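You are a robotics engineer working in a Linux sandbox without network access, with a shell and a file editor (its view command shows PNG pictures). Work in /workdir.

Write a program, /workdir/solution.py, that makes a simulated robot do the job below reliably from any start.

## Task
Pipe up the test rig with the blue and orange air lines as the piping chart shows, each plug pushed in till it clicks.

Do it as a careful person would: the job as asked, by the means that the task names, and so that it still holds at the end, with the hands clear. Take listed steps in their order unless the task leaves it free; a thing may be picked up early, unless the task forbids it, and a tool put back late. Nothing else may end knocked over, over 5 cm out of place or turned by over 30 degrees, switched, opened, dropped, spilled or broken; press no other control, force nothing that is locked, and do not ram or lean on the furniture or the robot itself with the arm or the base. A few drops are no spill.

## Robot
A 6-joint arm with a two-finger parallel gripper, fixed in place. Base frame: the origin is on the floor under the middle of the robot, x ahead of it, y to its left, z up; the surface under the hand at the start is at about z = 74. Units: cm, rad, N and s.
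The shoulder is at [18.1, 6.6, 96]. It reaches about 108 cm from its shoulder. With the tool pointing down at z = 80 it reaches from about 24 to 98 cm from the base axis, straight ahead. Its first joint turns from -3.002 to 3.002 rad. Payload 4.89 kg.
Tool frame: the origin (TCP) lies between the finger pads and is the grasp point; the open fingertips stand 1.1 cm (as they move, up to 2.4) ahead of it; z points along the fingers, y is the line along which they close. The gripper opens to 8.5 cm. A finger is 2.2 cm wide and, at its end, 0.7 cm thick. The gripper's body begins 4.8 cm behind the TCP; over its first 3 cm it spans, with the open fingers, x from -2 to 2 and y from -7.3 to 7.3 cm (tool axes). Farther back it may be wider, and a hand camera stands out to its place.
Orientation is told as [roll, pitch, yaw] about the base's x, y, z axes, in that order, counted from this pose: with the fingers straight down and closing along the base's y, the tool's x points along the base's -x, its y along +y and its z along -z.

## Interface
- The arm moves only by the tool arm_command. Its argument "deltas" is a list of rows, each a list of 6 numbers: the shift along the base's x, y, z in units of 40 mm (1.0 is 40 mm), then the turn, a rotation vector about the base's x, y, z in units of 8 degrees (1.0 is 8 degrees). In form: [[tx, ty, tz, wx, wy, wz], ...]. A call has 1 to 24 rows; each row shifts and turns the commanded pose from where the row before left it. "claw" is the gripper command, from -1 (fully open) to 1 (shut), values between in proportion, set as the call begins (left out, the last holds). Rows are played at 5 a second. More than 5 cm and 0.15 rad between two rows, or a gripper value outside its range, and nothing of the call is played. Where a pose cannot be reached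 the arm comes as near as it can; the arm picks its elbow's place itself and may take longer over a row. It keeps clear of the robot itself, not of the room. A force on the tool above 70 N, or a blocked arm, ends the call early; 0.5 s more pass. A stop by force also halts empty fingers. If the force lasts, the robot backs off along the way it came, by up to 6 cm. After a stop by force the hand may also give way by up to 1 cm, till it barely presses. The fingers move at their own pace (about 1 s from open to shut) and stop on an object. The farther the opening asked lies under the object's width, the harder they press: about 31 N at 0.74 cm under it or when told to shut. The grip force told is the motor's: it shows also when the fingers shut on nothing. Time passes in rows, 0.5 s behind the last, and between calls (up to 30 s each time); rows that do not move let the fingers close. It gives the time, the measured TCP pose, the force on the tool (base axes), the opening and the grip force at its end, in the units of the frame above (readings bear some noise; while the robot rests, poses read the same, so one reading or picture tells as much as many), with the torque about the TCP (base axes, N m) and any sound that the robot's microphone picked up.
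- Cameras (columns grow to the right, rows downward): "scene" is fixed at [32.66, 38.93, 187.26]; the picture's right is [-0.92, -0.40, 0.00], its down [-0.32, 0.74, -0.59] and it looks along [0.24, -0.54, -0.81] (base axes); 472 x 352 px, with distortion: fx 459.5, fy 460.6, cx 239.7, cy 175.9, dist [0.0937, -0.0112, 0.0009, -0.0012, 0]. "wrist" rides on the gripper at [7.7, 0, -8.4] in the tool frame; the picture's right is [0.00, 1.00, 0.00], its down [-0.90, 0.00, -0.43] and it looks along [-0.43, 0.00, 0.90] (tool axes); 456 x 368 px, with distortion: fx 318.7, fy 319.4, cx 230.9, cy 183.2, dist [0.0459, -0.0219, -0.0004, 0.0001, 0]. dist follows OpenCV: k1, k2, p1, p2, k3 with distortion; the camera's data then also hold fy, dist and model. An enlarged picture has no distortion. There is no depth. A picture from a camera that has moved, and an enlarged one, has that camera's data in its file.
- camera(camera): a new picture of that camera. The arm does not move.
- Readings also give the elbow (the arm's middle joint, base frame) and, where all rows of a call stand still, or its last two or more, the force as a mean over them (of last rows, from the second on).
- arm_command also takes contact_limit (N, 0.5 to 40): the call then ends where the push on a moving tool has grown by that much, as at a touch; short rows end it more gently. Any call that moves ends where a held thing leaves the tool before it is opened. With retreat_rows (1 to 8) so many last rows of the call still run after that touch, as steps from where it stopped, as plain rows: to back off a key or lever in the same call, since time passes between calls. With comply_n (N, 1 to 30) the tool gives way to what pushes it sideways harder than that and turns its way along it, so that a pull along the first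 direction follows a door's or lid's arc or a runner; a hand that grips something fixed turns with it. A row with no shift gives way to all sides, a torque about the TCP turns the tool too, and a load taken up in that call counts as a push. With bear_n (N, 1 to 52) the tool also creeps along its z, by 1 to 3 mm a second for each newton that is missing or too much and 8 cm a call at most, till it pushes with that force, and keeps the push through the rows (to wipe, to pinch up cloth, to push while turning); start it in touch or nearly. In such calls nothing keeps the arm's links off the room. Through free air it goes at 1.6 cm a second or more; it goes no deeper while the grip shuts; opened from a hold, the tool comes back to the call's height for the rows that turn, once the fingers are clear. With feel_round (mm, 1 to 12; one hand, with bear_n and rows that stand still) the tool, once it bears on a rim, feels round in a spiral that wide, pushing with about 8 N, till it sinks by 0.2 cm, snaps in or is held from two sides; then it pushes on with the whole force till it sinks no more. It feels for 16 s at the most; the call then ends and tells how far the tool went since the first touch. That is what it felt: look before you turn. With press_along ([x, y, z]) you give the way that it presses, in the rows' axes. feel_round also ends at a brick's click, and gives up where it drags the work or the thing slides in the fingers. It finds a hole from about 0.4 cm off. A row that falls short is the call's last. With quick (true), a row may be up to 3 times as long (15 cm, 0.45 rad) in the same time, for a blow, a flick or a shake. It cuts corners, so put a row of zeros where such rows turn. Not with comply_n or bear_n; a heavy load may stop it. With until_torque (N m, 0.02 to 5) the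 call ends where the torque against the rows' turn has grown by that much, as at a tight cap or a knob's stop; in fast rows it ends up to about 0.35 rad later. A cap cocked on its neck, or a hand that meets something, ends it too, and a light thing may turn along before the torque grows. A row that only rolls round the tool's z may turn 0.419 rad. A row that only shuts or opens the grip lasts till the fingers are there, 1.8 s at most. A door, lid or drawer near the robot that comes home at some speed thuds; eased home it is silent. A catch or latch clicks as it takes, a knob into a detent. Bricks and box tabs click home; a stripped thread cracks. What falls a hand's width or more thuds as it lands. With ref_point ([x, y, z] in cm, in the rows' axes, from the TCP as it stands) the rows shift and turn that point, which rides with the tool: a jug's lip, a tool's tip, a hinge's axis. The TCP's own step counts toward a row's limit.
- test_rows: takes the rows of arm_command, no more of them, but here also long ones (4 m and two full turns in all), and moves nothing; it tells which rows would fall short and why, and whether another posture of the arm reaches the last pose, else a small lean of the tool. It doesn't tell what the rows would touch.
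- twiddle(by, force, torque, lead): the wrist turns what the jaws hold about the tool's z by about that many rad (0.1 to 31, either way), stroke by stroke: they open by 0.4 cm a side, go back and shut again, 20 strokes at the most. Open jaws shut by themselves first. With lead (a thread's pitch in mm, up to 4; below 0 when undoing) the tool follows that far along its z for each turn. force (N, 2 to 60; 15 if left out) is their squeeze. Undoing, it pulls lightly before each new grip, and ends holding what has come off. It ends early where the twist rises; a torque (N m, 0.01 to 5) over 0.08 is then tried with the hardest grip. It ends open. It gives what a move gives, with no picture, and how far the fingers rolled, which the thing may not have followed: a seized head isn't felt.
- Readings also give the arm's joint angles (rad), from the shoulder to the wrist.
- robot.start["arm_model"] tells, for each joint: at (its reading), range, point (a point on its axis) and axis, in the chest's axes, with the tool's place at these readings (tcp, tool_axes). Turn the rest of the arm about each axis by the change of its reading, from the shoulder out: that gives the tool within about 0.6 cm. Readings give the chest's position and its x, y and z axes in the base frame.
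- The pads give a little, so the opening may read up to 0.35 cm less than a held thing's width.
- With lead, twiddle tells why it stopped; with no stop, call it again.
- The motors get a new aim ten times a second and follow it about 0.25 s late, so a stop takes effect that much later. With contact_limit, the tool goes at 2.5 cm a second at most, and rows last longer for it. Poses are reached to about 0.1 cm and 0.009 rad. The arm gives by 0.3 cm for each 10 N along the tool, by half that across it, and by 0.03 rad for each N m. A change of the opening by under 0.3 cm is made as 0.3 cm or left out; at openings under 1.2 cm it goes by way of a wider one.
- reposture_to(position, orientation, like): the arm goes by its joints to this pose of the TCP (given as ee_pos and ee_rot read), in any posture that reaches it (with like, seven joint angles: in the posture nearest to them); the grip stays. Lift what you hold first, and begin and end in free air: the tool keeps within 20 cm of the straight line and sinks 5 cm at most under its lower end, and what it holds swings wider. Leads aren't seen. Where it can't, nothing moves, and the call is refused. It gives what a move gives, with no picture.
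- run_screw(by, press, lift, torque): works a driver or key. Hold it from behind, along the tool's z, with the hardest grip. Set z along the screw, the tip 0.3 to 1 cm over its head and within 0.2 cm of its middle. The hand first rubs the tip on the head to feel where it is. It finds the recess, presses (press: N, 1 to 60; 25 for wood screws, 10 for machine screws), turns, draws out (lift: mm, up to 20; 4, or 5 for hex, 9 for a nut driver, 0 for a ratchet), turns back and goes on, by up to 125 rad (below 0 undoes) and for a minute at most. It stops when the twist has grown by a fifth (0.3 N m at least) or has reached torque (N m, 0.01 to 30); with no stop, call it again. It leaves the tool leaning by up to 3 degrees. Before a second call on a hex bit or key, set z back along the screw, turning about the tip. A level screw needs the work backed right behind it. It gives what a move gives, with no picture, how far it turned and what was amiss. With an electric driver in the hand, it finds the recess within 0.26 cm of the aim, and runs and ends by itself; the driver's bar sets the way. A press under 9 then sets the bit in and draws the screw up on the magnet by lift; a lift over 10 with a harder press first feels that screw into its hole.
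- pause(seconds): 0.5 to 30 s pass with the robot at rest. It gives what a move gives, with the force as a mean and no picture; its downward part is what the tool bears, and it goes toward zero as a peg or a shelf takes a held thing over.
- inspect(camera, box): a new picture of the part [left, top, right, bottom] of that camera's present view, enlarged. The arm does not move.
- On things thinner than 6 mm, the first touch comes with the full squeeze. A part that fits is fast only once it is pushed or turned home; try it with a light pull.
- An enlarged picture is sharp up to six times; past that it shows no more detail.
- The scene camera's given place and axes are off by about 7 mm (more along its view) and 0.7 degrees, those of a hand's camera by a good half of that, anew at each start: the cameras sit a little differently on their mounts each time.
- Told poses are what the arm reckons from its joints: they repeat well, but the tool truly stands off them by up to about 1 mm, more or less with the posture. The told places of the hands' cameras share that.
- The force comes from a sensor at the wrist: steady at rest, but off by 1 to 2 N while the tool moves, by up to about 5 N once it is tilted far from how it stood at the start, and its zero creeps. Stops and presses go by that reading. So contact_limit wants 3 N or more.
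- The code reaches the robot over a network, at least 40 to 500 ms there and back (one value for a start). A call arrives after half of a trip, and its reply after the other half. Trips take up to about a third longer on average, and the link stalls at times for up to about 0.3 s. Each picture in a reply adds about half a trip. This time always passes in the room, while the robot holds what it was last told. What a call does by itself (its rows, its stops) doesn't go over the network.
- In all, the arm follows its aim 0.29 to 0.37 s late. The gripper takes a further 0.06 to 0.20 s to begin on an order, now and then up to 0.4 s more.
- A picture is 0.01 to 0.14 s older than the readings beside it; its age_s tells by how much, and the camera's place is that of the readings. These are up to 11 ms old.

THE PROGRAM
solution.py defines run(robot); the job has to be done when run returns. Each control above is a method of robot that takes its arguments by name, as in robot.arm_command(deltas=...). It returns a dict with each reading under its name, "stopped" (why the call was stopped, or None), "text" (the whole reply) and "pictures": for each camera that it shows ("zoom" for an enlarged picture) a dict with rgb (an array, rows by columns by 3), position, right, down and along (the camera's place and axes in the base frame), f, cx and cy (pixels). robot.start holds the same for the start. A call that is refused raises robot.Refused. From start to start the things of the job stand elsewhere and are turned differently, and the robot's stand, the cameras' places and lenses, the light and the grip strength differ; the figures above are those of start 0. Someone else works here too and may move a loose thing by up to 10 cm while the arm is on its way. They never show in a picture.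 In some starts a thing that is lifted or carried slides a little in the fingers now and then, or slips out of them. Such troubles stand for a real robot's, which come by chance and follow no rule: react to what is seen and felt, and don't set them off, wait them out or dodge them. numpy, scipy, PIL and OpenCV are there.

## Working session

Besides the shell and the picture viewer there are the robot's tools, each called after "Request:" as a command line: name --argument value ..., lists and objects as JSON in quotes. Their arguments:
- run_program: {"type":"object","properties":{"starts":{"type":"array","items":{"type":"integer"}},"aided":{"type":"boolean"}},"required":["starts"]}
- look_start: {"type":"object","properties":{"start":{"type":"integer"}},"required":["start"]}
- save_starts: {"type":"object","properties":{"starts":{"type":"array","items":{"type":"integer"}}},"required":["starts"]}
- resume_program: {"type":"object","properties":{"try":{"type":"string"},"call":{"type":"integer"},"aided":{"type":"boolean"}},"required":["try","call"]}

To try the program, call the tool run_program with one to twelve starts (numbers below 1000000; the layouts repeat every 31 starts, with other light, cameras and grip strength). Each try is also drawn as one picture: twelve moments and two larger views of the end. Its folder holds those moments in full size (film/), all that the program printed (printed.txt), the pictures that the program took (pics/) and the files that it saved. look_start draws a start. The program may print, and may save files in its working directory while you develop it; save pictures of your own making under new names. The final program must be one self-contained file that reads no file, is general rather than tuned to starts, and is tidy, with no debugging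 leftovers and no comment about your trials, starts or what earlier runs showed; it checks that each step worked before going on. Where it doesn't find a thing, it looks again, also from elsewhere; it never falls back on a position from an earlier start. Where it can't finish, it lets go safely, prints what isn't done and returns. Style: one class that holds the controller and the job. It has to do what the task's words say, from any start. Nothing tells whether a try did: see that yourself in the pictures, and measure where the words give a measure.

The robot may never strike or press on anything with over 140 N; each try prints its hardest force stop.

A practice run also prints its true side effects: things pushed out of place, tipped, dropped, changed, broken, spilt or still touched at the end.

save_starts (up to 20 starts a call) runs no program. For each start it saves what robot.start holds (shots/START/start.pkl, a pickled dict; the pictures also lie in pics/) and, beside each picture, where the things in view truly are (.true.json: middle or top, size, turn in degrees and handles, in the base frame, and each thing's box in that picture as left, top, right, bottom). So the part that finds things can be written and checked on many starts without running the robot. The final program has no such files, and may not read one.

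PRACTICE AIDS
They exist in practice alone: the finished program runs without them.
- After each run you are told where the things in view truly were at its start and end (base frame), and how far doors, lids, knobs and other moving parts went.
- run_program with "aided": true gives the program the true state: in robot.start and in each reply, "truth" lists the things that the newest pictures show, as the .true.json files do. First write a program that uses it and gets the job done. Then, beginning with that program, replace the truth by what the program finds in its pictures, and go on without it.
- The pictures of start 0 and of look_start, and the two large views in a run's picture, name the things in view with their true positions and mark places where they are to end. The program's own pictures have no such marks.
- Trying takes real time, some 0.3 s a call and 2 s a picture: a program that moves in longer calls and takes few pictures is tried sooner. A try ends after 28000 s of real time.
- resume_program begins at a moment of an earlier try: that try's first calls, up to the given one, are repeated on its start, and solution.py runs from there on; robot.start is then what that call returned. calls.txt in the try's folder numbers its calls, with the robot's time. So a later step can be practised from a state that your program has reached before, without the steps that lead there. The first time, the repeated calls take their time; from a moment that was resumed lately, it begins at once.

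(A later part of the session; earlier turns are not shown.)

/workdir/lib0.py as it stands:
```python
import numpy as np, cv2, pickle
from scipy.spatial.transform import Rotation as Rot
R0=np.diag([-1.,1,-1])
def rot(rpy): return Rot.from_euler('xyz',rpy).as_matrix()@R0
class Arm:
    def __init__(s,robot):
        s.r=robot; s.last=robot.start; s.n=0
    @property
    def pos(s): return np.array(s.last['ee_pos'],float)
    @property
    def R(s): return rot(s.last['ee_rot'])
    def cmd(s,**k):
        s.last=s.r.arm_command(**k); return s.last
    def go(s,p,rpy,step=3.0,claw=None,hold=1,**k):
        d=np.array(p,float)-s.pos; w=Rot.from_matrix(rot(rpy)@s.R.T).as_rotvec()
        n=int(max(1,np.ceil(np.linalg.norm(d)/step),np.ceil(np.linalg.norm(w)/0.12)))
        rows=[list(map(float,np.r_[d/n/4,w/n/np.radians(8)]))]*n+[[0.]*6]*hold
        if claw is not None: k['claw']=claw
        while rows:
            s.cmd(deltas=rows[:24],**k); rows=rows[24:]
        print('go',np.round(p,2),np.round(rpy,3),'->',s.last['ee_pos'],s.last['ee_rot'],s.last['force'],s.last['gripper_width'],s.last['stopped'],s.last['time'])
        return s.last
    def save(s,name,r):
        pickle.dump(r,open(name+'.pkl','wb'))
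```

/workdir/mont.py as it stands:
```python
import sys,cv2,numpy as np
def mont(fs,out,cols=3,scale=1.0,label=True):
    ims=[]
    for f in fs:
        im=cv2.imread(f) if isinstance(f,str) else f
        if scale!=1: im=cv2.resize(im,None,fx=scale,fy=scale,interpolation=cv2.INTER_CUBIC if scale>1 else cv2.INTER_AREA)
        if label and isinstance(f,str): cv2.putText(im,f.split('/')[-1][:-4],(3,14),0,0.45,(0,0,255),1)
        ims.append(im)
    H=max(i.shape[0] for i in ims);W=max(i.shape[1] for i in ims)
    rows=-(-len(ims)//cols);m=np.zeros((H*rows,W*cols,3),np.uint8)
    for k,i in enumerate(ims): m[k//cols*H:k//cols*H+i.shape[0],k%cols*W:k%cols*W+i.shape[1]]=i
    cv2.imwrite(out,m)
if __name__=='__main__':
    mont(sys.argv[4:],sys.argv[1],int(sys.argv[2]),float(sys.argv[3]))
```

View /workdir/v/a.png

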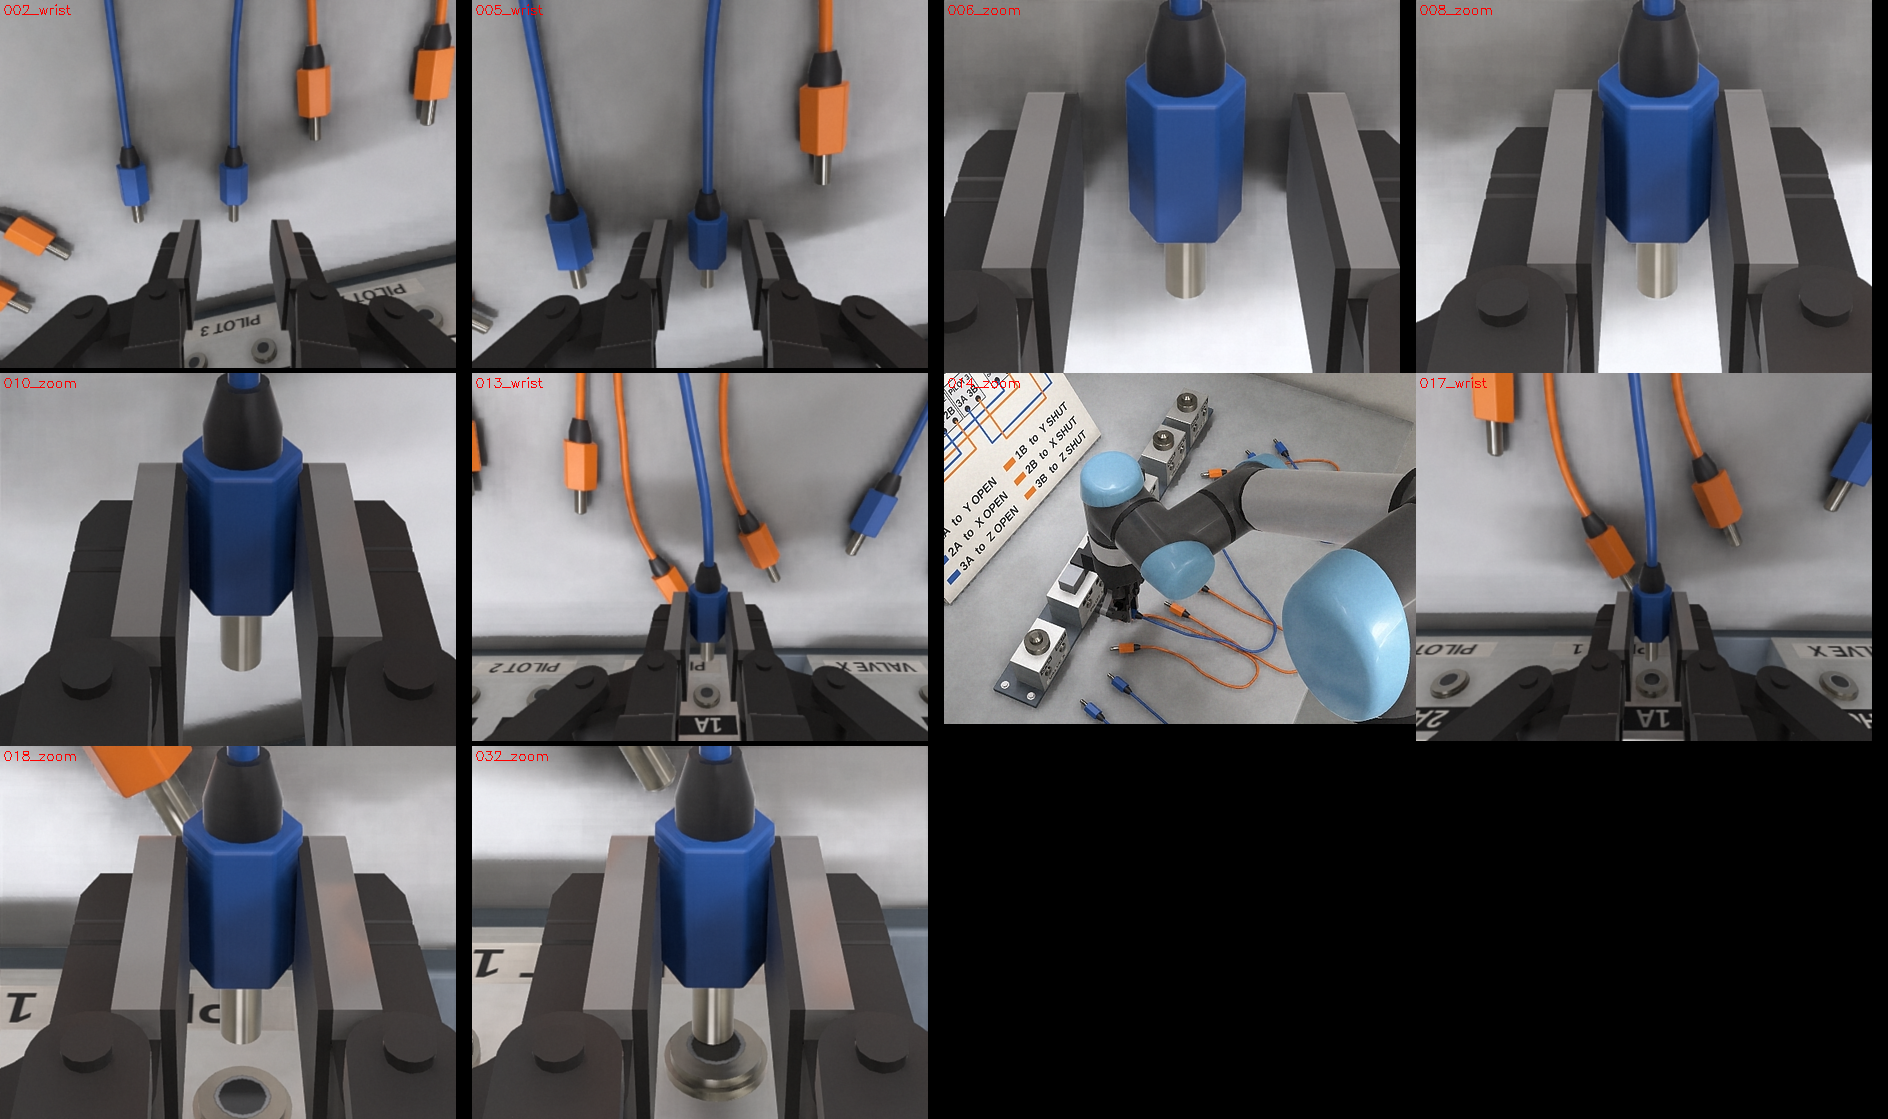

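View /workdir/runs/006_start0/film.png

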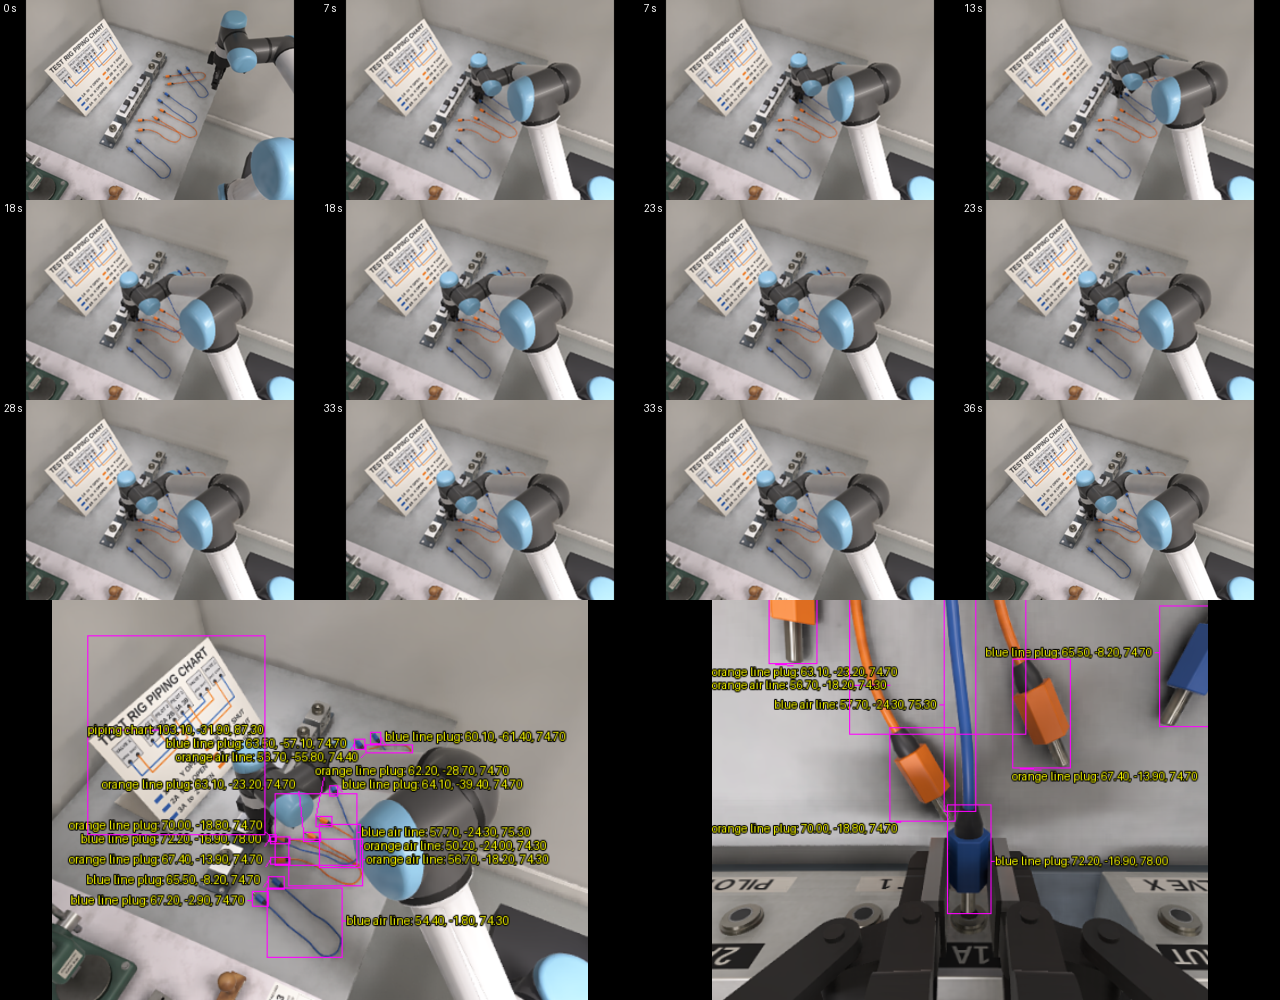

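```bash
cd /workdir; cat runs/006_start0/calls.txt | head -20; cat lib0.py > solution.py; cat >> solution.py <<'EOF'
def run(robot):
    a=Arm(robot)
    for dz in (0.2,0.1,0,-0.1):
      for dy in (-0.1,0,0.1,0.2):
        p=np.array([71.9,-16.92+dy,79.9+dz])
        for i in range(2):
            d=p-a.pos; w=Rot.from_matrix(rot([0,0,0])@a.R.T).as_rotvec()
            a.cmd(deltas=[list(np.r_[d/4,w/np.radians(8)])]+[[0]*6]*2)
        q=a.last['ee_pos'];rr=a.last['ee_rot']
        r=a.cmd(deltas=[[0.05,0,0,0,0,0]]*3+[[0]*6]*2)
        print(dy,dz,q,rr,'->',r['ee_pos'],r['ee_rot'],r['mean force'],r['stopped'],[l for l in r['text'].split('\n') if 'sound' in l or 'click' in l])
        a.cmd(deltas=[[-0.05,0,0,0,0,0]]*3+[[0]*6]*1)
EOF
```

```text
1 3.8 s arm_command
2 4.0 s camera
3 7.5 s arm_command
4 7.7 s camera
5 8.0 s inspect
6 10.4 s arm_command
7 10.6 s inspect
8 12.4 s arm_command
9 12.6 s inspect
10 15.2 s arm_command
11 15.4 s camera
12 15.7 s inspect
13 17.6 s arm_command
14 17.9 s camera
15 18.2 s inspect
16 20.0 s arm_command
17 21.7 s arm_command
18 23.4 s arm_command
19 25.1 s arm_command
20 26.7 s arm_command
```

Request:
resume_program --try "runs/006_start0" --call 15

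```text
start 0: the program ran to its end; ended at 123 s after 64 calls; force stops 0; side effects: rig blue line0 a is still touched; picture: runs/007_start0/film.png
truly, at the start (base frame, cm): blue air line middle [52.9, -33.0, 74.3]; blue line plug middle [65.8, -34.0, 74.7], turned -107.0 degrees; blue line plug middle [64.1, -39.3, 74.7], turned -107.0 degrees; orange air line middle [50.2, -24.0, 74.3]; orange line plug middle [63.1, -23.2, 74.7], turned -99.0 degrees; orange line plug middle [62.2, -28.7, 74.7], turned -99.0 degrees; blue air line middle [54.4, -1.8, 74.3]; blue line plug middle [67.2, -2.9, 74.7], turned -107.0 degrees; blue line plug middle [65.5, -8.2, 74.7], turned -107.0 degrees; orange air line middle [56.7, -18.2, 74.3]; orange line plug middle [67.4, -13.9, 74.7], turned -62.0 degrees; orange line plug middle [70.0, -18.8, 74.7], turned -62.0 degrees; blue air line middle [51.6, -52.0, 74.4]; blue line plug middle [63.5, -57.1, 74.7], turned -123.0 degrees; blue line plug middle [60.1, -61.4, 74.7], turned -128.0 degrees; orange air line middle [56.7, -55.8, 74.4]
truly, at the end (base frame, cm): blue air line middle [57.6, -24.1, 75.2]; blue line plug middle [71.9, -16.7, 77.9], turned -90.0 degrees; orange air line middle [50.2, -24.0, 74.3]; orange line plug middle [63.1, -23.2, 74.7], turned -99.0 degrees; orange line plug middle [62.2, -28.7, 74.7], turned -99.0 degrees; blue air line middle [54.4, -1.8, 74.3]; blue line plug middle [67.2, -2.9, 74.7], turned -107.0 degrees; blue line plug middle [65.5, -8.2, 74.7], turned -107.0 degrees; orange air line middle [56.7, -18.2, 74.3]; orange line plug middle [67.4, -13.9, 74.7], turned -62.0 degrees; orange line plug middle [70.0, -18.8, 74.7], turned -62.0 degrees; blue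 line plug middle [63.5, -57.1, 74.7], turned -123.0 degrees; blue line plug middle [60.1, -61.4, 74.7], turned -128.0 degrees; orange air line middle [56.7, -55.8, 74.4]; piping chart middle [103.1, -31.9, 87.3], turned -97.0 degrees; rubber stamp middle [59.0, 20.5, 91.8], turned -90.0 degrees
-0.1 0.2 [71.88, -17.07, 80.09] [0.004, 0.005, 0.004] -> [72.35, -16.98, 80.07] [0.005, 0.009, 0.003] [-4.22, 0.78, 1.18] None []
0 0.2 [71.91, -17.01, 80.1] [0.004, 0.005, -0.005] -> [72.37, -16.92, 80.1] [0.005, 0.009, -0.005] [-3.68, 1.3, 0.98] None []
0.1 0.2 [71.91, -16.82, 80.07] [-0.002, -0.007, 0.003] -> [72.4, -16.86, 80.14] [-0.002, -0.004, 0.002] [-3.51, -1.15, -0.97] None []
0.2 0.2 [71.81, -16.71, 80.05] [-0.003, 0.002, -0.005] -> [72.36, -16.8, 80.12] [-0.005, 0.005, -0.007] [-4.91, -0.82, 0.91] None []
-0.1 0.1 [71.97, -17.03, 79.96] [0.005, 0.005, 0.004] -> [72.32, -16.98, 80.02] [0.005, 0.01, 0.004] [-5.97, -0.15, 2.26] None []
0 0.1 [71.89, -16.91, 80.02] [0.0, -0.007, 0.004] -> [72.32, -16.89, 80.04] [0.0, -0.002, 0.004] [-5.8, 0.57, 1.56] None []
0.1 0.1 [71.9, -16.87, 80.04] [0.005, 0.004, 0.004] -> [72.36, -16.85, 80.07] [0.003, 0.009, 0.004] [-5.22, -0.99, 1.86] None []
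0.2 0.1 [71.96, -16.7, 80.05] [-0.004, 0.0, -0.005] -> [72.26, -16.67, 80.06] [-0.003, 0.007, -0.005] [-9.05, 0.34, 1.54] None []
-0.1 0 [71.9, -16.99, 79.87] [0.002, 0.004, 0.002] -> [72.25, -17.02, 79.86] [0.002, 0.009, 0.002] [-7.27, -0.74, 1.88] None []
0 0 [71.87, -16.93, 79.91] [-0.002, -0.005, -0.003] -> [72.24, -16.89, 79.92] [0.0, 0.007, 0.005] [-8.8, 0.06, 1.47] None []
0.1 0 [71.94, -16.79, 79.9] [0.0, 0.0, -0.004] -> [72.28, -16.79, 79.91] [-0.002, 0.009, -0.005] [-10.37, -0.08, 2.13] None []
0.2 0 [71.88, -16.74, 79.9] [0.0, 0.0, -0.003] -> [72.26, -16.67, 79.89] [0.0, 0.007, -0.004] [-8.3, 0.6, 1.79] None []
-0.1 -0.1 [71.95, -17.04, 79.78] [0.0, 0.0, 0.005] -> [72.26, -17.03, 79.78] [0.0, 0.009, 0.003] [-8.18, 0.16, 1.69] None []
0 -0.1 [71.87, -16.93, 79.83] [0.0, 0.0, 0.005] -> [72.26, -16.94, 79.84] [0.0, 0.005, 0.005] [-7.62, 0.91, 2.02] None []
0.1 -0.1 [71.9, -16.8, 79.79] [0.0, 0.0, -0.003] -> [72.26, -16.79, 79.81] [-0.002, 0.007, -0.005] [-9.98, -0.71, 1.74] None []
0.2 -0.1 [71.93, -16.71, 79.85] [0.0, 0.0, -0.004] -> [72.28, -16.69, 79.85] [-0.002, 0.007, -0.003] [-10.84, 0.86, 2.32] None []
```

```bash
cd /workdir; cat lib0.py > solution.py; cat >> solution.py <<'EOF'
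def run(robot):
    a=Arm(robot)
    for dz in (0.6,0.5,0.4,0.3,0.2):
      for dy in (0.03,):
        p=np.array([71.9,-16.92+dy,79.9+dz])
        for i in range(2):
            d=p-a.pos; w=Rot.from_matrix(rot([0,0,0])@a.R.T).as_rotvec()
            a.cmd(deltas=[list(np.r_[d/4,w/np.radians(8)])]+[[0]*6]*2)
        q=a.last['ee_pos'];rr=a.last['ee_rot']
        r=a.cmd(deltas=[[0.05,0,0,0,0,0]]*3+[[0]*6]*2)
        print(dy,dz,q,rr,'->',r['ee_pos'],r['ee_rot'],r['mean force'],r['stopped'],[l for l in r['text'].split('\n') if 'sound' in l or 'click' in l])
        if dz<0.25: break
        a.cmd(deltas=[[-0.05,0,0,0,0,0]]*3+[[0]*6]*1)
    robot.inspect(camera='wrist',box=[185,240,277,316])
    for i in range(14):
        r=a.cmd(deltas=[[0.05,0,0,0,0,0]]+[[0]*6]*3); print(r['ee_pos'],r['ee_rot'],r['force'],r['torque'],r['gripper_width'],r['stopped'],[l for l in r['text'].split('\n') if 'sound' in l or 'click' in l])
        if abs(r['force'][0])>40 or 'click' in r['text']: print(r['text'],r.keys()); break
    robot.inspect(camera='wrist',box=[155,190,307,312])
EOF
```

```text
(no output)
```

Request:
resume_program --try "runs/006_start0" --call 15

```text
start 0: the program ran to its end; ended at 70 s after 33 calls; force stops 0; side effects: rig blue line0 a is still touched; picture: runs/008_start0/film.png
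truly, at the start (base frame, cm): blue air line middle [52.9, -33.0, 74.3]; blue line plug middle [65.8, -34.0, 74.7], turned -107.0 degrees; blue line plug middle [64.1, -39.3, 74.7], turned -107.0 degrees; orange air line middle [50.2, -24.0, 74.3]; orange line plug middle [63.1, -23.2, 74.7], turned -99.0 degrees; orange line plug middle [62.2, -28.7, 74.7], turned -99.0 degrees; blue air line middle [54.4, -1.8, 74.3]; blue line plug middle [67.2, -2.9, 74.7], turned -107.0 degrees; blue line plug middle [65.5, -8.2, 74.7], turned -107.0 degrees; orange air line middle [56.7, -18.2, 74.3]; orange line plug middle [67.4, -13.9, 74.7], turned -62.0 degrees; orange line plug middle [70.0, -18.8, 74.7], turned -62.0 degrees; blue air line middle [51.6, -52.0, 74.4]; blue line plug middle [63.5, -57.1, 74.7], turned -123.0 degrees; blue line plug middle [60.1, -61.4, 74.7], turned -128.0 degrees; orange air line middle [56.7, -55.8, 74.4]
truly, at the end (base frame, cm): blue air line middle [58.7, -23.9, 75.4]; blue line plug middle [73.6, -16.9, 78.2], turned -90.0 degrees; blue line plug middle [64.1, -39.5, 74.7], turned -137.0 degrees; orange air line middle [50.2, -24.0, 74.3]; orange line plug middle [63.1, -23.2, 74.7], turned -99.0 degrees; orange line plug middle [62.2, -28.7, 74.7], turned -99.0 degrees; blue air line middle [54.4, -1.8, 74.3]; blue line plug middle [67.2, -2.9, 74.7], turned -107.0 degrees; blue line plug middle [65.5, -8.2, 74.7], turned -107.0 degrees; orange air line middle [56.7, -18.2, 74.3]; orange line plug middle [67.4, -13.9, 74.7], turned -62.0 degrees; orange line plug middle [70.0, -18.8, 74.7], turned -62.0 degrees; blue line plug middle [63.5, -57.1, 74.7], turned -123.0 degrees; blue line plug middle [60.1, -61.4, 74.7],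 turned -128.0 degrees; orange air line middle [56.7, -55.8, 74.4]; piping chart middle [103.1, -31.9, 87.3], turned -97.0 degrees
0.03 0.6 [71.93, -16.94, 80.48] [0.003, 0.005, 0.004] -> [72.25, -16.9, 80.5] [0.004, 0.01, 0.003] [-6.55, 0.24, 0.74] None []
0.03 0.5 [71.94, -16.93, 80.38] [0.003, 0.005, -0.005] -> [72.24, -16.92, 80.41] [0.003, 0.011, -0.005] [-6.29, 0.63, 0.94] None []
0.03 0.4 [71.89, -16.86, 80.27] [0.007, -0.003, 0.004] -> [72.37, -16.9, 80.24] [0.007, 0.002, 0.003] [-4.57, 0.83, -2.29] None []
0.03 0.3 [71.86, -16.91, 80.23] [-0.005, 0.002, -0.005] -> [72.42, -16.91, 80.13] [-0.002, -0.007, 0.004] [-0.31, 0.29, -0.65] None []
0.03 0.2 [71.91, -16.91, 80.12] [-0.005, 0.002, 0.004] -> [72.46, -16.91, 80.14] [-0.004, 0.002, 0.004] [-1.25, -0.05, 0.38] None []
[72.58, -16.89, 80.13] [-0.004, 0.003, 0.004] [-3.8, 0.8, 0.6] [0.03, -0.07, 0.01] 1.6 None []
[72.7, -16.9, 80.15] [-0.003, 0.005, 0.003] [-5.9, 0.8, 0.9] [0.01, 0.02, 0.01] 1.6 None []
[72.97, -16.91, 80.14] [-0.003, 0.005, 0.005] [-4.4, 1.8, 1.0] [0.04, -0.09, 0.03] 1.6 None []
[73.06, -16.91, 80.15] [0.0, 0.007, 0.004] [-7.5, 0.3, 1.6] [0.02, 0.04, 0.01] 1.6 None []
[73.16, -16.91, 80.16] [0.0, 0.01, 0.004] [-11.4, 0.7, 2.4] [0.05, 0.16, 0.01] 1.6 None []
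[73.25, -16.89, 80.15] [0.0, 0.012, 0.004] [-14.4, 0.8, 2.7] [0.02, 0.18, 0.01] 1.6 None []
[73.61, -16.91, 80.14] [0.0, 0.009, 0.004] [-10.5, 0.9, 0.8] [0.05, 0.08, 0.01] 1.6 None []
[73.65, -16.91, 80.14] [0.0, 0.009, 0.002] [-14.1, 0.7, 2.2] [0.07, 0.06, -0.01] 1.6 None []
[73.66, -16.91, 80.14] [0.0, 0.009, 0.002] [-23.1, 1.4, 3.8] [0.03, -0.01, 0.01] 1.6 None []
[73.66, -16.91, 80.14] [0.0, 0.009, 0.002] [-26.6, 0.2, 4.2] [0.11, -0.08, 0.03] 1.6 None []
[73.66, -16.91, 80.14] [0.0, 0.009, 0.002] [-34.1, 0.9, 5.8] [0.09, -0.11, 0.04] 1.6 None []
[73.66, -16.91, 80.14] [0.0, 0.01, 0.004] [-42.2, 1.6, 7.0] [0.06, -0.22, 0.05] 1.6 None []
time: 70.1
ee_pos: [73.66, -16.91, 80.14]
ee_rot: [0.0, 0.01, 0.004]
force: [-42.2, 1.6, 7.0]
mean force: [-41.89, 1.69, 7.0]
torque: [0.06, -0.22, 0.05]
gripper_width: 1.6
grip_force: 30.3
joint angles: [-0.436, 0.71, 0.0, 1.515, 2.215, 1.576, -0.438]
elbow: [31.39, -11.1, 128.22]
joints allow a turn about the tool's z of: [3.491, -2.618]
chest position: [-0.1, -0.0, 96.0]
chest axes: [[1.0, 0.0, 0.0012], [0.0, 1.0, -0.0001], [-0.0012, 0.0001, 1.0]] dict_keys(['stopped', 'text', 'time', 'ee_pos', 'ee_rot', 'force', 'mean force', 'torque', 'gripper_width', 'grip_force', 'joint angles', 'elbow', "joints allow a turn about the tool's z of", 'chest position', 'chest axes', 'pictures'])
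```

```bash
cd /workdir; F=($(ls runs/008_start0/pics/*.png | tail -2)); python3 mont.py v/a.png 2 1.8 ${F[@]}; cat runs/008_start0/printed.txt | grep -i -E "sound|click|hear"
```

```text
(no output)
```

View /workdir/v/a.png

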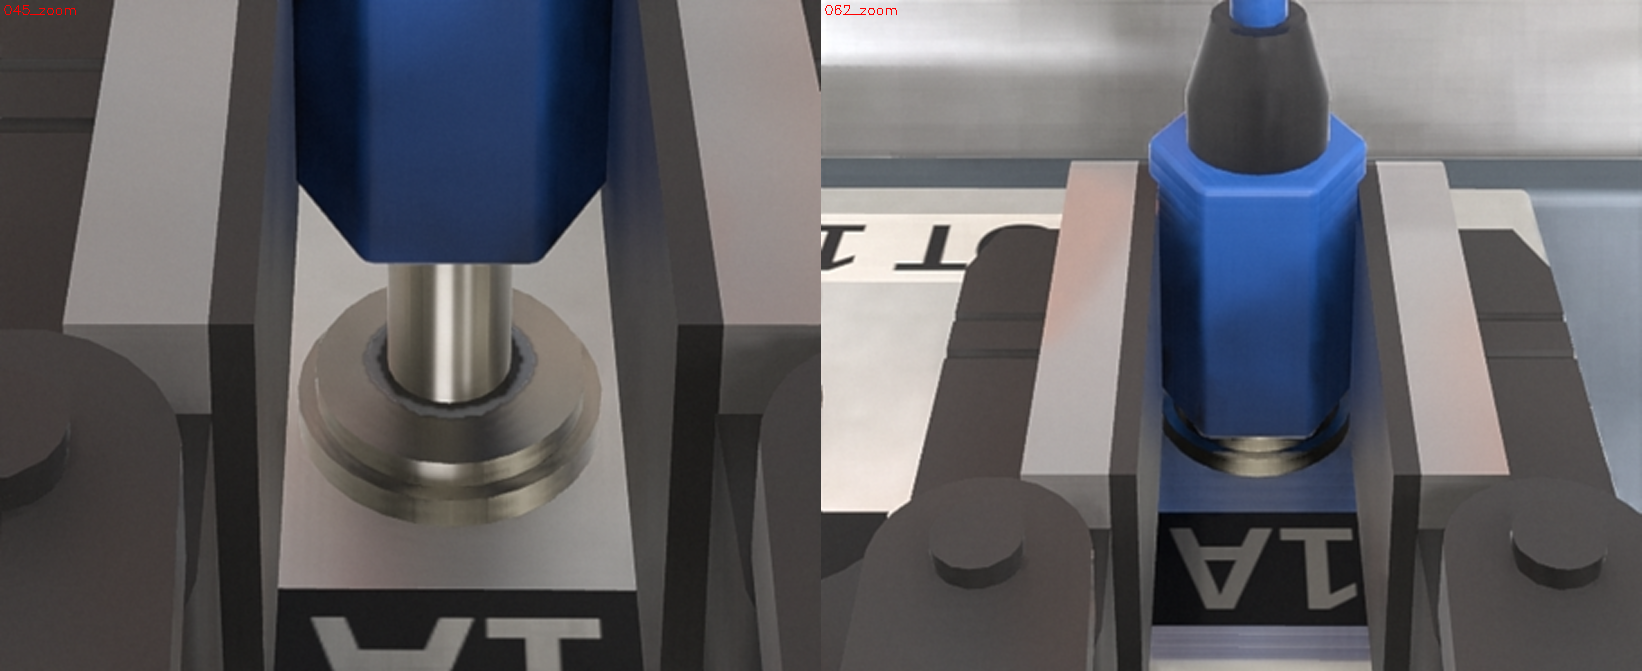

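```bash
cd /workdir; cat lib0.py > solution.py; cat >> solution.py <<'EOF'
KN=('time','ee_pos','ee_rot','force','mean force','torque','gripper_width','grip_force','joint angles','elbow','joints allow','chest')
def show(r): print(r['ee_pos'],r['ee_rot'],r['force'],r['torque'],r['gripper_width'],r['stopped'],[l for l in r['text'].split('\n') if not l.startswith(KN)])
def run(robot):
    a=Arm(robot)
    yaw=np.radians(-17); d=np.array([np.cos(yaw),np.sin(yaw),0])
    p=np.array([65.8,-34,76.6])-0.6*d
    a.go(p+[0,0,5],[0,0,yaw],claw=0.3,hold=2)
    a.go(p,[0,0,yaw],step=1.5,hold=2,contact_limit=8)
    r=a.cmd(deltas=[[0]*6]*4,claw=1); show(r)
    a.go(p+[0,0,5],[0,0,yaw],hold=2)
    a.go([68,-16.9,82],[0,0,0],hold=2)
    a.go([71.2,-16.9,80.13],[0,0,0],hold=3);a.go([71.2,-16.9,80.13],[0,0,0],hold=3)
    robot.inspect(camera='wrist',box=[155,190,307,312])
    for i in range(18):
        r=a.cmd(deltas=[[0.05,0,0,0,0,0]]+[[0]*6]*2); show(r)
        if abs(r['force'][0])>33: break
    robot.inspect(camera='wrist',box=[155,190,307,312])
    print('pull')
    for i in range(12):
        r=a.cmd(deltas=[[-0.05,0,0,0,0,0]]+[[0]*6]*2); show(r)
        if r['force'][0]>25: break
    robot.inspect(camera='wrist',box=[155,190,307,312])
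EOF
```

```text
(no output)
```

Request:
run_program --starts '[0]' --aided true

```text
start 0: the program ran to its end; ended at 60 s after 38 calls; force stops 0; side effects: rig blue line0 a is still touched; picture: runs/009_start0/film.png
truly, at the start (base frame, cm): blue air line middle [52.9, -33.0, 74.3]; blue line plug middle [65.8, -34.0, 74.7], turned -107.0 degrees; blue line plug middle [64.1, -39.3, 74.7], turned -107.0 degrees; orange air line middle [50.2, -24.0, 74.3]; orange line plug middle [63.1, -23.2, 74.7], turned -99.0 degrees; orange line plug middle [62.2, -28.7, 74.7], turned -99.0 degrees; blue air line middle [54.4, -1.8, 74.3]; blue line plug middle [67.2, -2.9, 74.7], turned -107.0 degrees; blue line plug middle [65.5, -8.2, 74.7], turned -107.0 degrees; orange air line middle [56.7, -18.2, 74.3]; orange line plug middle [67.4, -13.9, 74.7], turned -62.0 degrees; orange line plug middle [70.0, -18.8, 74.7], turned -62.0 degrees; blue air line middle [51.6, -52.0, 74.4]; blue line plug middle [63.5, -57.1, 74.7], turned -123.0 degrees; blue line plug middle [60.1, -61.4, 74.7], turned -128.0 degrees; orange air line middle [56.7, -55.8, 74.4]
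truly, at the end (base frame, cm): blue air line middle [58.0, -23.9, 75.3]; blue line plug middle [72.3, -16.9, 78.2], turned -90.0 degrees; orange air line middle [50.2, -24.0, 74.3]; orange line plug middle [63.1, -23.2, 74.7], turned -99.0 degrees; orange line plug middle [62.2, -28.7, 74.7], turned -99.0 degrees; blue air line middle [54.4, -1.8, 74.3]; blue line plug middle [67.2, -2.9, 74.7], turned -107.0 degrees; blue line plug middle [65.5, -8.2, 74.7], turned -107.0 degrees; orange air line middle [56.7, -18.2, 74.3]; orange line plug middle [67.4, -13.9, 74.7], turned -62.0 degrees; orange line plug middle [70.0, -18.8, 74.7], turned -62.0 degrees; blue line plug middle [63.5, -57.1, 74.7], turned -123.0 degrees; blue line plug middle [60.1, -61.4, 74.7], turned -128.0 degrees; orange air line middle [56.7, -55.8, 74.4]; piping chart middle [103.1, -31.9, 87.3], turned -97.0 degrees; rubber stamp middle [59.0, 20.5, 91.8], turned -90.0 degrees
, 80.13] [0.002, -0.002, -0.002] [-1.3, 0.4, -0.6] [-0.04, -0.17, -0.01] 1.6 None []
[71.94, -16.92, 80.16] [0.004, 0.0, -0.002] [-3.1, 0.9, 0.4] [-0.02, 0.0, 0.01] 1.6 None []
[72.11, -16.92, 80.17] [-0.005, 0.002, 0.007] [-5.7, 0.7, 0.7] [-0.06, 0.13, 0.0] 1.6 None []
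[72.33, -16.91, 80.16] [-0.005, 0.0, 0.007] [-4.1, -0.2, -0.4] [-0.04, -0.04, -0.01] 1.6 None []
[72.44, -16.92, 80.16] [-0.005, 0.004, 0.007] [-8.6, 0.2, 1.0] [-0.1, -0.01, -0.01] 1.6 None []
[72.49, -16.93, 80.17] [-0.005, 0.006, 0.007] [-10.5, 0.1, 1.4] [-0.1, 0.08, -0.01] 1.6 None []
[72.61, -16.9, 80.17] [-0.005, 0.007, 0.007] [-15.4, 0.2, 4.7] [-0.02, 0.08, 0.0] 1.6 None []
[72.98, -16.89, 80.15] [-0.007, 0.003, 0.005] [-10.4, 0.1, 3.6] [-0.17, 0.05, -0.03] 1.6 None ['heard: snap']
[73.03, -16.89, 80.16] [-0.005, 0.009, 0.004] [-14.6, -0.4, 5.0] [-0.16, 0.13, -0.04] 1.6 None []
[73.06, -16.91, 80.18] [-0.003, 0.011, 0.005] [-18.5, 0.8, 5.8] [-0.13, 0.21, -0.02] 1.6 None []
[73.08, -16.91, 80.18] [-0.004, 0.018, 0.005] [-25.5, 1.4, 6.8] [-0.14, 0.28, -0.01] 1.6 None []
[73.14, -16.92, 80.14] [-0.002, 0.024, 0.003] [-30.7, 1.3, 6.4] [-0.09, 0.41, -0.01] 1.6 None []
[73.24, -16.88, 80.11] [-0.004, 0.029, 0.004] [-33.0, 0.8, 4.6] [-0.19, 0.57, -0.02] 1.6 None []
[73.41, -16.9, 80.09] [-0.002, 0.031, 0.004] [-33.8, 0.5, 5.5] [0.05, 0.61, 0.0] 1.6 None []
pull
[73.4, -16.89, 80.08] [-0.003, 0.028, 0.004] [-26.7, -1.1, 2.3] [0.0, 0.56, -0.02] 1.6 None []
[73.39, -16.9, 80.07] [-0.002, 0.023, 0.005] [-21.4, 0.6, 1.3] [0.03, 0.46, 0.0] 1.6 None []
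[73.39, -16.89, 80.06] [-0.004, 0.02, 0.003] [-17.2, -0.8, 0.6] [0.04, 0.41, -0.02] 1.6 None []
[73.37, -16.89, 80.05] [-0.004, 0.012, 0.004] [-9.5, -1.3, -0.6] [-0.01, 0.32, -0.02] 1.6 None []
[73.34, -16.9, 80.01] [-0.005, 0.005, 0.004] [-2.9, -2.0, -2.1] [0.0, 0.16, -0.04] 1.6 None []
[73.32, -16.91, 80.01] [-0.002, 0.0, 0.005] [2.6, 0.2, -3.4] [0.04, 0.11, 0.0] 1.6 None []
[73.31, -16.9, 80.0] [-0.004, -0.004, 0.005] [6.5, -0.7, -4.3] [0.02, 0.04, -0.02] 1.6 None []
[73.24, -16.9, 80.0] [-0.004, -0.009, 0.005] [12.1, -1.1, -5.0] [-0.04, -0.13, -0.03] 1.6 None []
[72.96, -16.89, 80.0] [-0.004, -0.007, 0.005] [11.1, 0.1, -3.5] [-0.08, -0.12, -0.03] 1.6 None []
[72.52, -16.92, 80.0] [-0.002, -0.002, 0.007] [2.5, 1.0, -3.1] [-0.08, -0.09, 0.01] 1.6 None []
[72.2, -16.91, 80.02] [-0.004, 0.002, 0.005] [0.3, -0.4, -3.9] [0.02, 0.16, 0.0] 1.6 None ['heard: pop']
[72.1, -16.87, 80.0] [-0.004, 0.0, 0.004] [0.0, -1.1, -0.9] [0.07, 0.06, -0.02] 1.6 None []
```

```bash
cd /workdir; head -12 runs/009_start0/calls.txt; cat lib0.py > solution.py; cat >> solution.py <<'EOF'
KN=('time','ee_pos','ee_rot','force','mean force','torque','gripper_width','grip_force','joint angles','elbow','joints allow','chest')
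def show(r): print('   ',r['time'],r['ee_pos'],r['ee_rot'],r['force'],r['gripper_width'],r['stopped'],[l for l in r['text'].split('\n') if not l.startswith(KN)],r.get('heard'))
def run(robot):
    a=Arm(robot)
    off=rot([0,0,0]).T@np.array([2.9,0,-1.95])
    def to(dy,dz,rpy):
        p=np.array([74.2,-16.9+dy,78.2+dz])-rot(rpy)@off
        for i in range(2):
            d=p-a.pos; w=Rot.from_matrix(rot(rpy)@a.R.T).as_rotvec()
            a.cmd(deltas=[list(np.r_[d/4,w/np.radians(8)]/2)]*2+[[0]*6]*2)
    for dy,dz,rpy,feel in [(0.25,0,(0,0,0),1),(-0.2,-0.25,(0,0,0),1),(0,0,(0,0,0),1),(0,0,(0,0,0),0),(0,0,(0,0.07,0),0),(0,0,(0,-0.07,0),0),(0,0,(0,0,0.07),0),(0,0,(0,-0.15,0),0)]:
        print(dy,dz,rpy,feel); to(dy,dz,rpy)
        if feel: r=a.cmd(deltas=[[0]*6]*3,bear_n=22,feel_round=5,press_along=[1,0,0])
        else: r=a.cmd(deltas=[[0.05,0,0,0,0,0]]*16+[[0]*6]*2,contact_limit=22)
        show(r)
        robot.inspect(camera='wrist',box=[155,190,307,312])
        r=a.cmd(deltas=[[-0.075,0,0,0,0,0]]*9+[[0]*6]*2); show(r)
EOF
```

```text
1 3.8 s arm_command
2 7.1 s arm_command
3 9.4 s arm_command
4 11.1 s arm_command
5 13.6 s arm_command
6 15.4 s arm_command
7 17.1 s arm_command
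8 17.3 s inspect
9 18.9 s arm_command
10 20.4 s arm_command
11 21.9 s arm_command
12 23.4 s arm_command
```

Request:
resume_program --try "runs/009_start0" --call 8

```text
start 0: the program ran to its end; ended at 108 s after 40 calls; force stops 0; side effects: rig blue line0 a is still touched; picture: runs/010_start0/film.png
truly, at the start (base frame, cm): blue air line middle [52.9, -33.0, 74.3]; blue line plug middle [65.8, -34.0, 74.7], turned -107.0 degrees; blue line plug middle [64.1, -39.3, 74.7], turned -107.0 degrees; orange air line middle [50.2, -24.0, 74.3]; orange line plug middle [63.1, -23.2, 74.7], turned -99.0 degrees; orange line plug middle [62.2, -28.7, 74.7], turned -99.0 degrees; blue air line middle [54.4, -1.8, 74.3]; blue line plug middle [67.2, -2.9, 74.7], turned -107.0 degrees; blue line plug middle [65.5, -8.2, 74.7], turned -107.0 degrees; orange air line middle [56.7, -18.2, 74.3]; orange line plug middle [67.4, -13.9, 74.7], turned -62.0 degrees; orange line plug middle [70.0, -18.8, 74.7], turned -62.0 degrees; blue air line middle [51.6, -52.0, 74.4]; blue line plug middle [63.5, -57.1, 74.7], turned -123.0 degrees; blue line plug middle [60.1, -61.4, 74.7], turned -128.0 degrees; orange air line middle [56.7, -55.8, 74.4]
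truly, at the end (base frame, cm): blue air line middle [56.8, -24.2, 74.9]; blue line plug middle [70.1, -16.9, 77.8], turned -90.0 degrees; orange air line middle [50.2, -24.0, 74.3]; orange line plug middle [63.1, -23.2, 74.7], turned -99.0 degrees; blue air line middle [54.4, -1.8, 74.3]; blue line plug middle [67.2, -2.9, 74.7], turned -107.0 degrees; blue line plug middle [65.5, -8.2, 74.7], turned -107.0 degrees; orange air line middle [56.7, -18.2, 74.3]; orange line plug middle [67.4, -13.9, 74.7], turned -62.0 degrees; orange line plug middle [70.0, -18.8, 74.7], turned -62.0 degrees; blue air line middle [51.6, -52.0, 74.4]; blue line plug middle [63.5, -57.1, 74.7], turned -123.0 degrees; blue line plug middle [60.1, -61.4, 74.7], turned -128.0 degrees; orange air line middle [56.7, -55.8, 74.4]; orange line plug middle [65.5, -46.4, 74.7], turned -56.0 degrees; orange line plug middle [68.7, -51.1, 74.7], turned -57.0 degrees
ne ['heard: pop'] pop
0 0 (0, 0, 0) 0
    65.7 [72.66, -16.91, 80.05] [-0.002, 0.007, 0.003] [-0.2, 0.0, -0.8] 1.6 stopped in row 11: the force on the tool changed by as much as was asked; the commanded pose now lies on the row's line, as far along as the tool got ["stopped in row 11: the force on the tool changed by as much as was asked; the commanded pose now lies on the row's line, as far along as the tool got"] None
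    69.1 [69.93, -16.91, 80.11] [0.0, -0.005, 0.003] [-0.4, 0.2, -0.2] 1.6 None [] None
0 0 (0, 0.07, 0) 0
    75.6 [73.21, -16.89, 80.21] [0.0, 0.071, -0.003] [8.8, -0.4, -3.3] 1.6 stopped in row 12: the force on the tool changed by as much as was asked; the commanded pose now lies on the row's line, as far along as the tool got ['heard: snap', "stopped in row 12: the force on the tool changed by as much as was asked; the commanded pose now lies on the row's line, as far along as the tool got"] snap
    79.0 [70.21, -16.93, 80.34] [0.0, 0.069, -0.003] [-0.1, 0.3, -0.7] 1.6 None ['heard: pop'] pop
0 0 (0, -0.07, 0) 0
    85.3 [72.2, -16.9, 79.89] [-0.002, -0.056, -0.002] [-1.3, 0.7, 0.6] 1.6 stopped in row 11: the force on the tool changed by as much as was asked; the commanded pose now lies on the row's line, as far along as the tool got ["stopped in row 11: the force on the tool changed by as much as was asked; the commanded pose now lies on the row's line, as far along as the tool got"] None
    88.7 [69.53, -16.9, 79.96] [-0.003, -0.072, 0.0] [0.3, 0.1, -0.4] 1.6 None [] None
0 0 (0, 0, 0.07) 0
    95.0 [72.48, -17.07, 80.16] [0.002, 0.01, 0.068] [-1.1, 0.4, 0.0] 1.6 stopped in row 11: the force on the tool changed by as much as was asked; the commanded pose now lies on the row's line, as far along as the tool got ["stopped in row 11: the force on the tool changed by as much as was asked; the commanded pose now lies on the row's line, as far along as the tool got"] None
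    98.5 [69.79, -17.17, 80.12] [-0.003, -0.002, 0.068] [0.5, 0.7, 0.4] 1.6 None [] None
0 0 (0, -0.15, 0) 0
    104.4 [71.86, -16.88, 79.75] [0.004, -0.14, -0.002] [-2.4, 0.7, 2.0] 1.6 stopped in row 9: the force on the tool changed by as much as was asked; the commanded pose now lies on the row's line, as far along as the tool got ["stopped in row 9: the force on the tool changed by as much as was asked; the commanded pose now lies on the row's line, as far along as the tool got"] None
    107.8 [69.2, -16.92, 79.68] [0.0, -0.152, 0.0] [0.3, 0.6, 0.1] 1.6 None [] None
```

```bash
cd /workdir; cut -c1-420 runs/010_start0/printed.txt | head -10;  F=($(ls runs/010_start0/pics/*.png | tail -8)); python3 mont.py v/a.png 4 1 ${F[@]}
```

```text
0.25 0 (0, 0, 0) 1
    28.0 [72.78, -16.94, 80.23] [0.009, 0.056, 0.008] [-2.5, 0.0, -1.2] 1.6 stopped in row 3: it sank and bears again, or is held from two sides; the commanded pose is now the measured one ['the tool went since the first touch: [1.16, -0.33, 0.08]', 'stopped in row 3: it sank and bears again, or is held from two sides; the commanded pose is now the measured one'] None
    31.4 [70.13, -16.94, 80.23] [0.009, 0.056, 0.008] [0.3, 0.2, -0.2] 1.6 None [] None
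-0.2 -0.25 (0, 0, 0) 1
    44.0 [72.87, -16.96, 80.27] [0.024, 0.101, 0.009] [-2.3, -1.5, -0.8] 1.6 stopped in row 3: it sank and bears again, or is held from two sides; the commanded pose is now the measured one ['the tool went since the first touch: [1.23, 0.15, 0.41]', 'stopped in row 3: it sank and bears again, or is held from two sides; the commanded pose is now the measured one'] None
    47.4 [70.22, -17.05, 80.26] [0.024, 0.103, 0.009] [0.1, -0.1, -0.8] 1.6 None [] None
0 0 (0, 0, 0) 1
    56.0 [73.23, -16.87, 80.23] [-0.005, 0.085, -0.005] [-2.5, -0.1, -0.3] 1.6 stopped in row 3: it sank and bears again, or is held from two sides; the commanded pose is now the measured one ['the tool went since the first touch: [1.15, 0.0, 0.17]', 'heard: snap', 'stopped in row 3: it sank and bears again, or is held from two sides; the commanded pose is now the measured one'] snap
    59.4 [70.63, -16.89, 80.18] [-0.005, 0.085, -0.005] [-0.1, -0.3, 0.4] 1.6 None ['heard: pop'] pop
0 0 (0, 0, 0) 0
```

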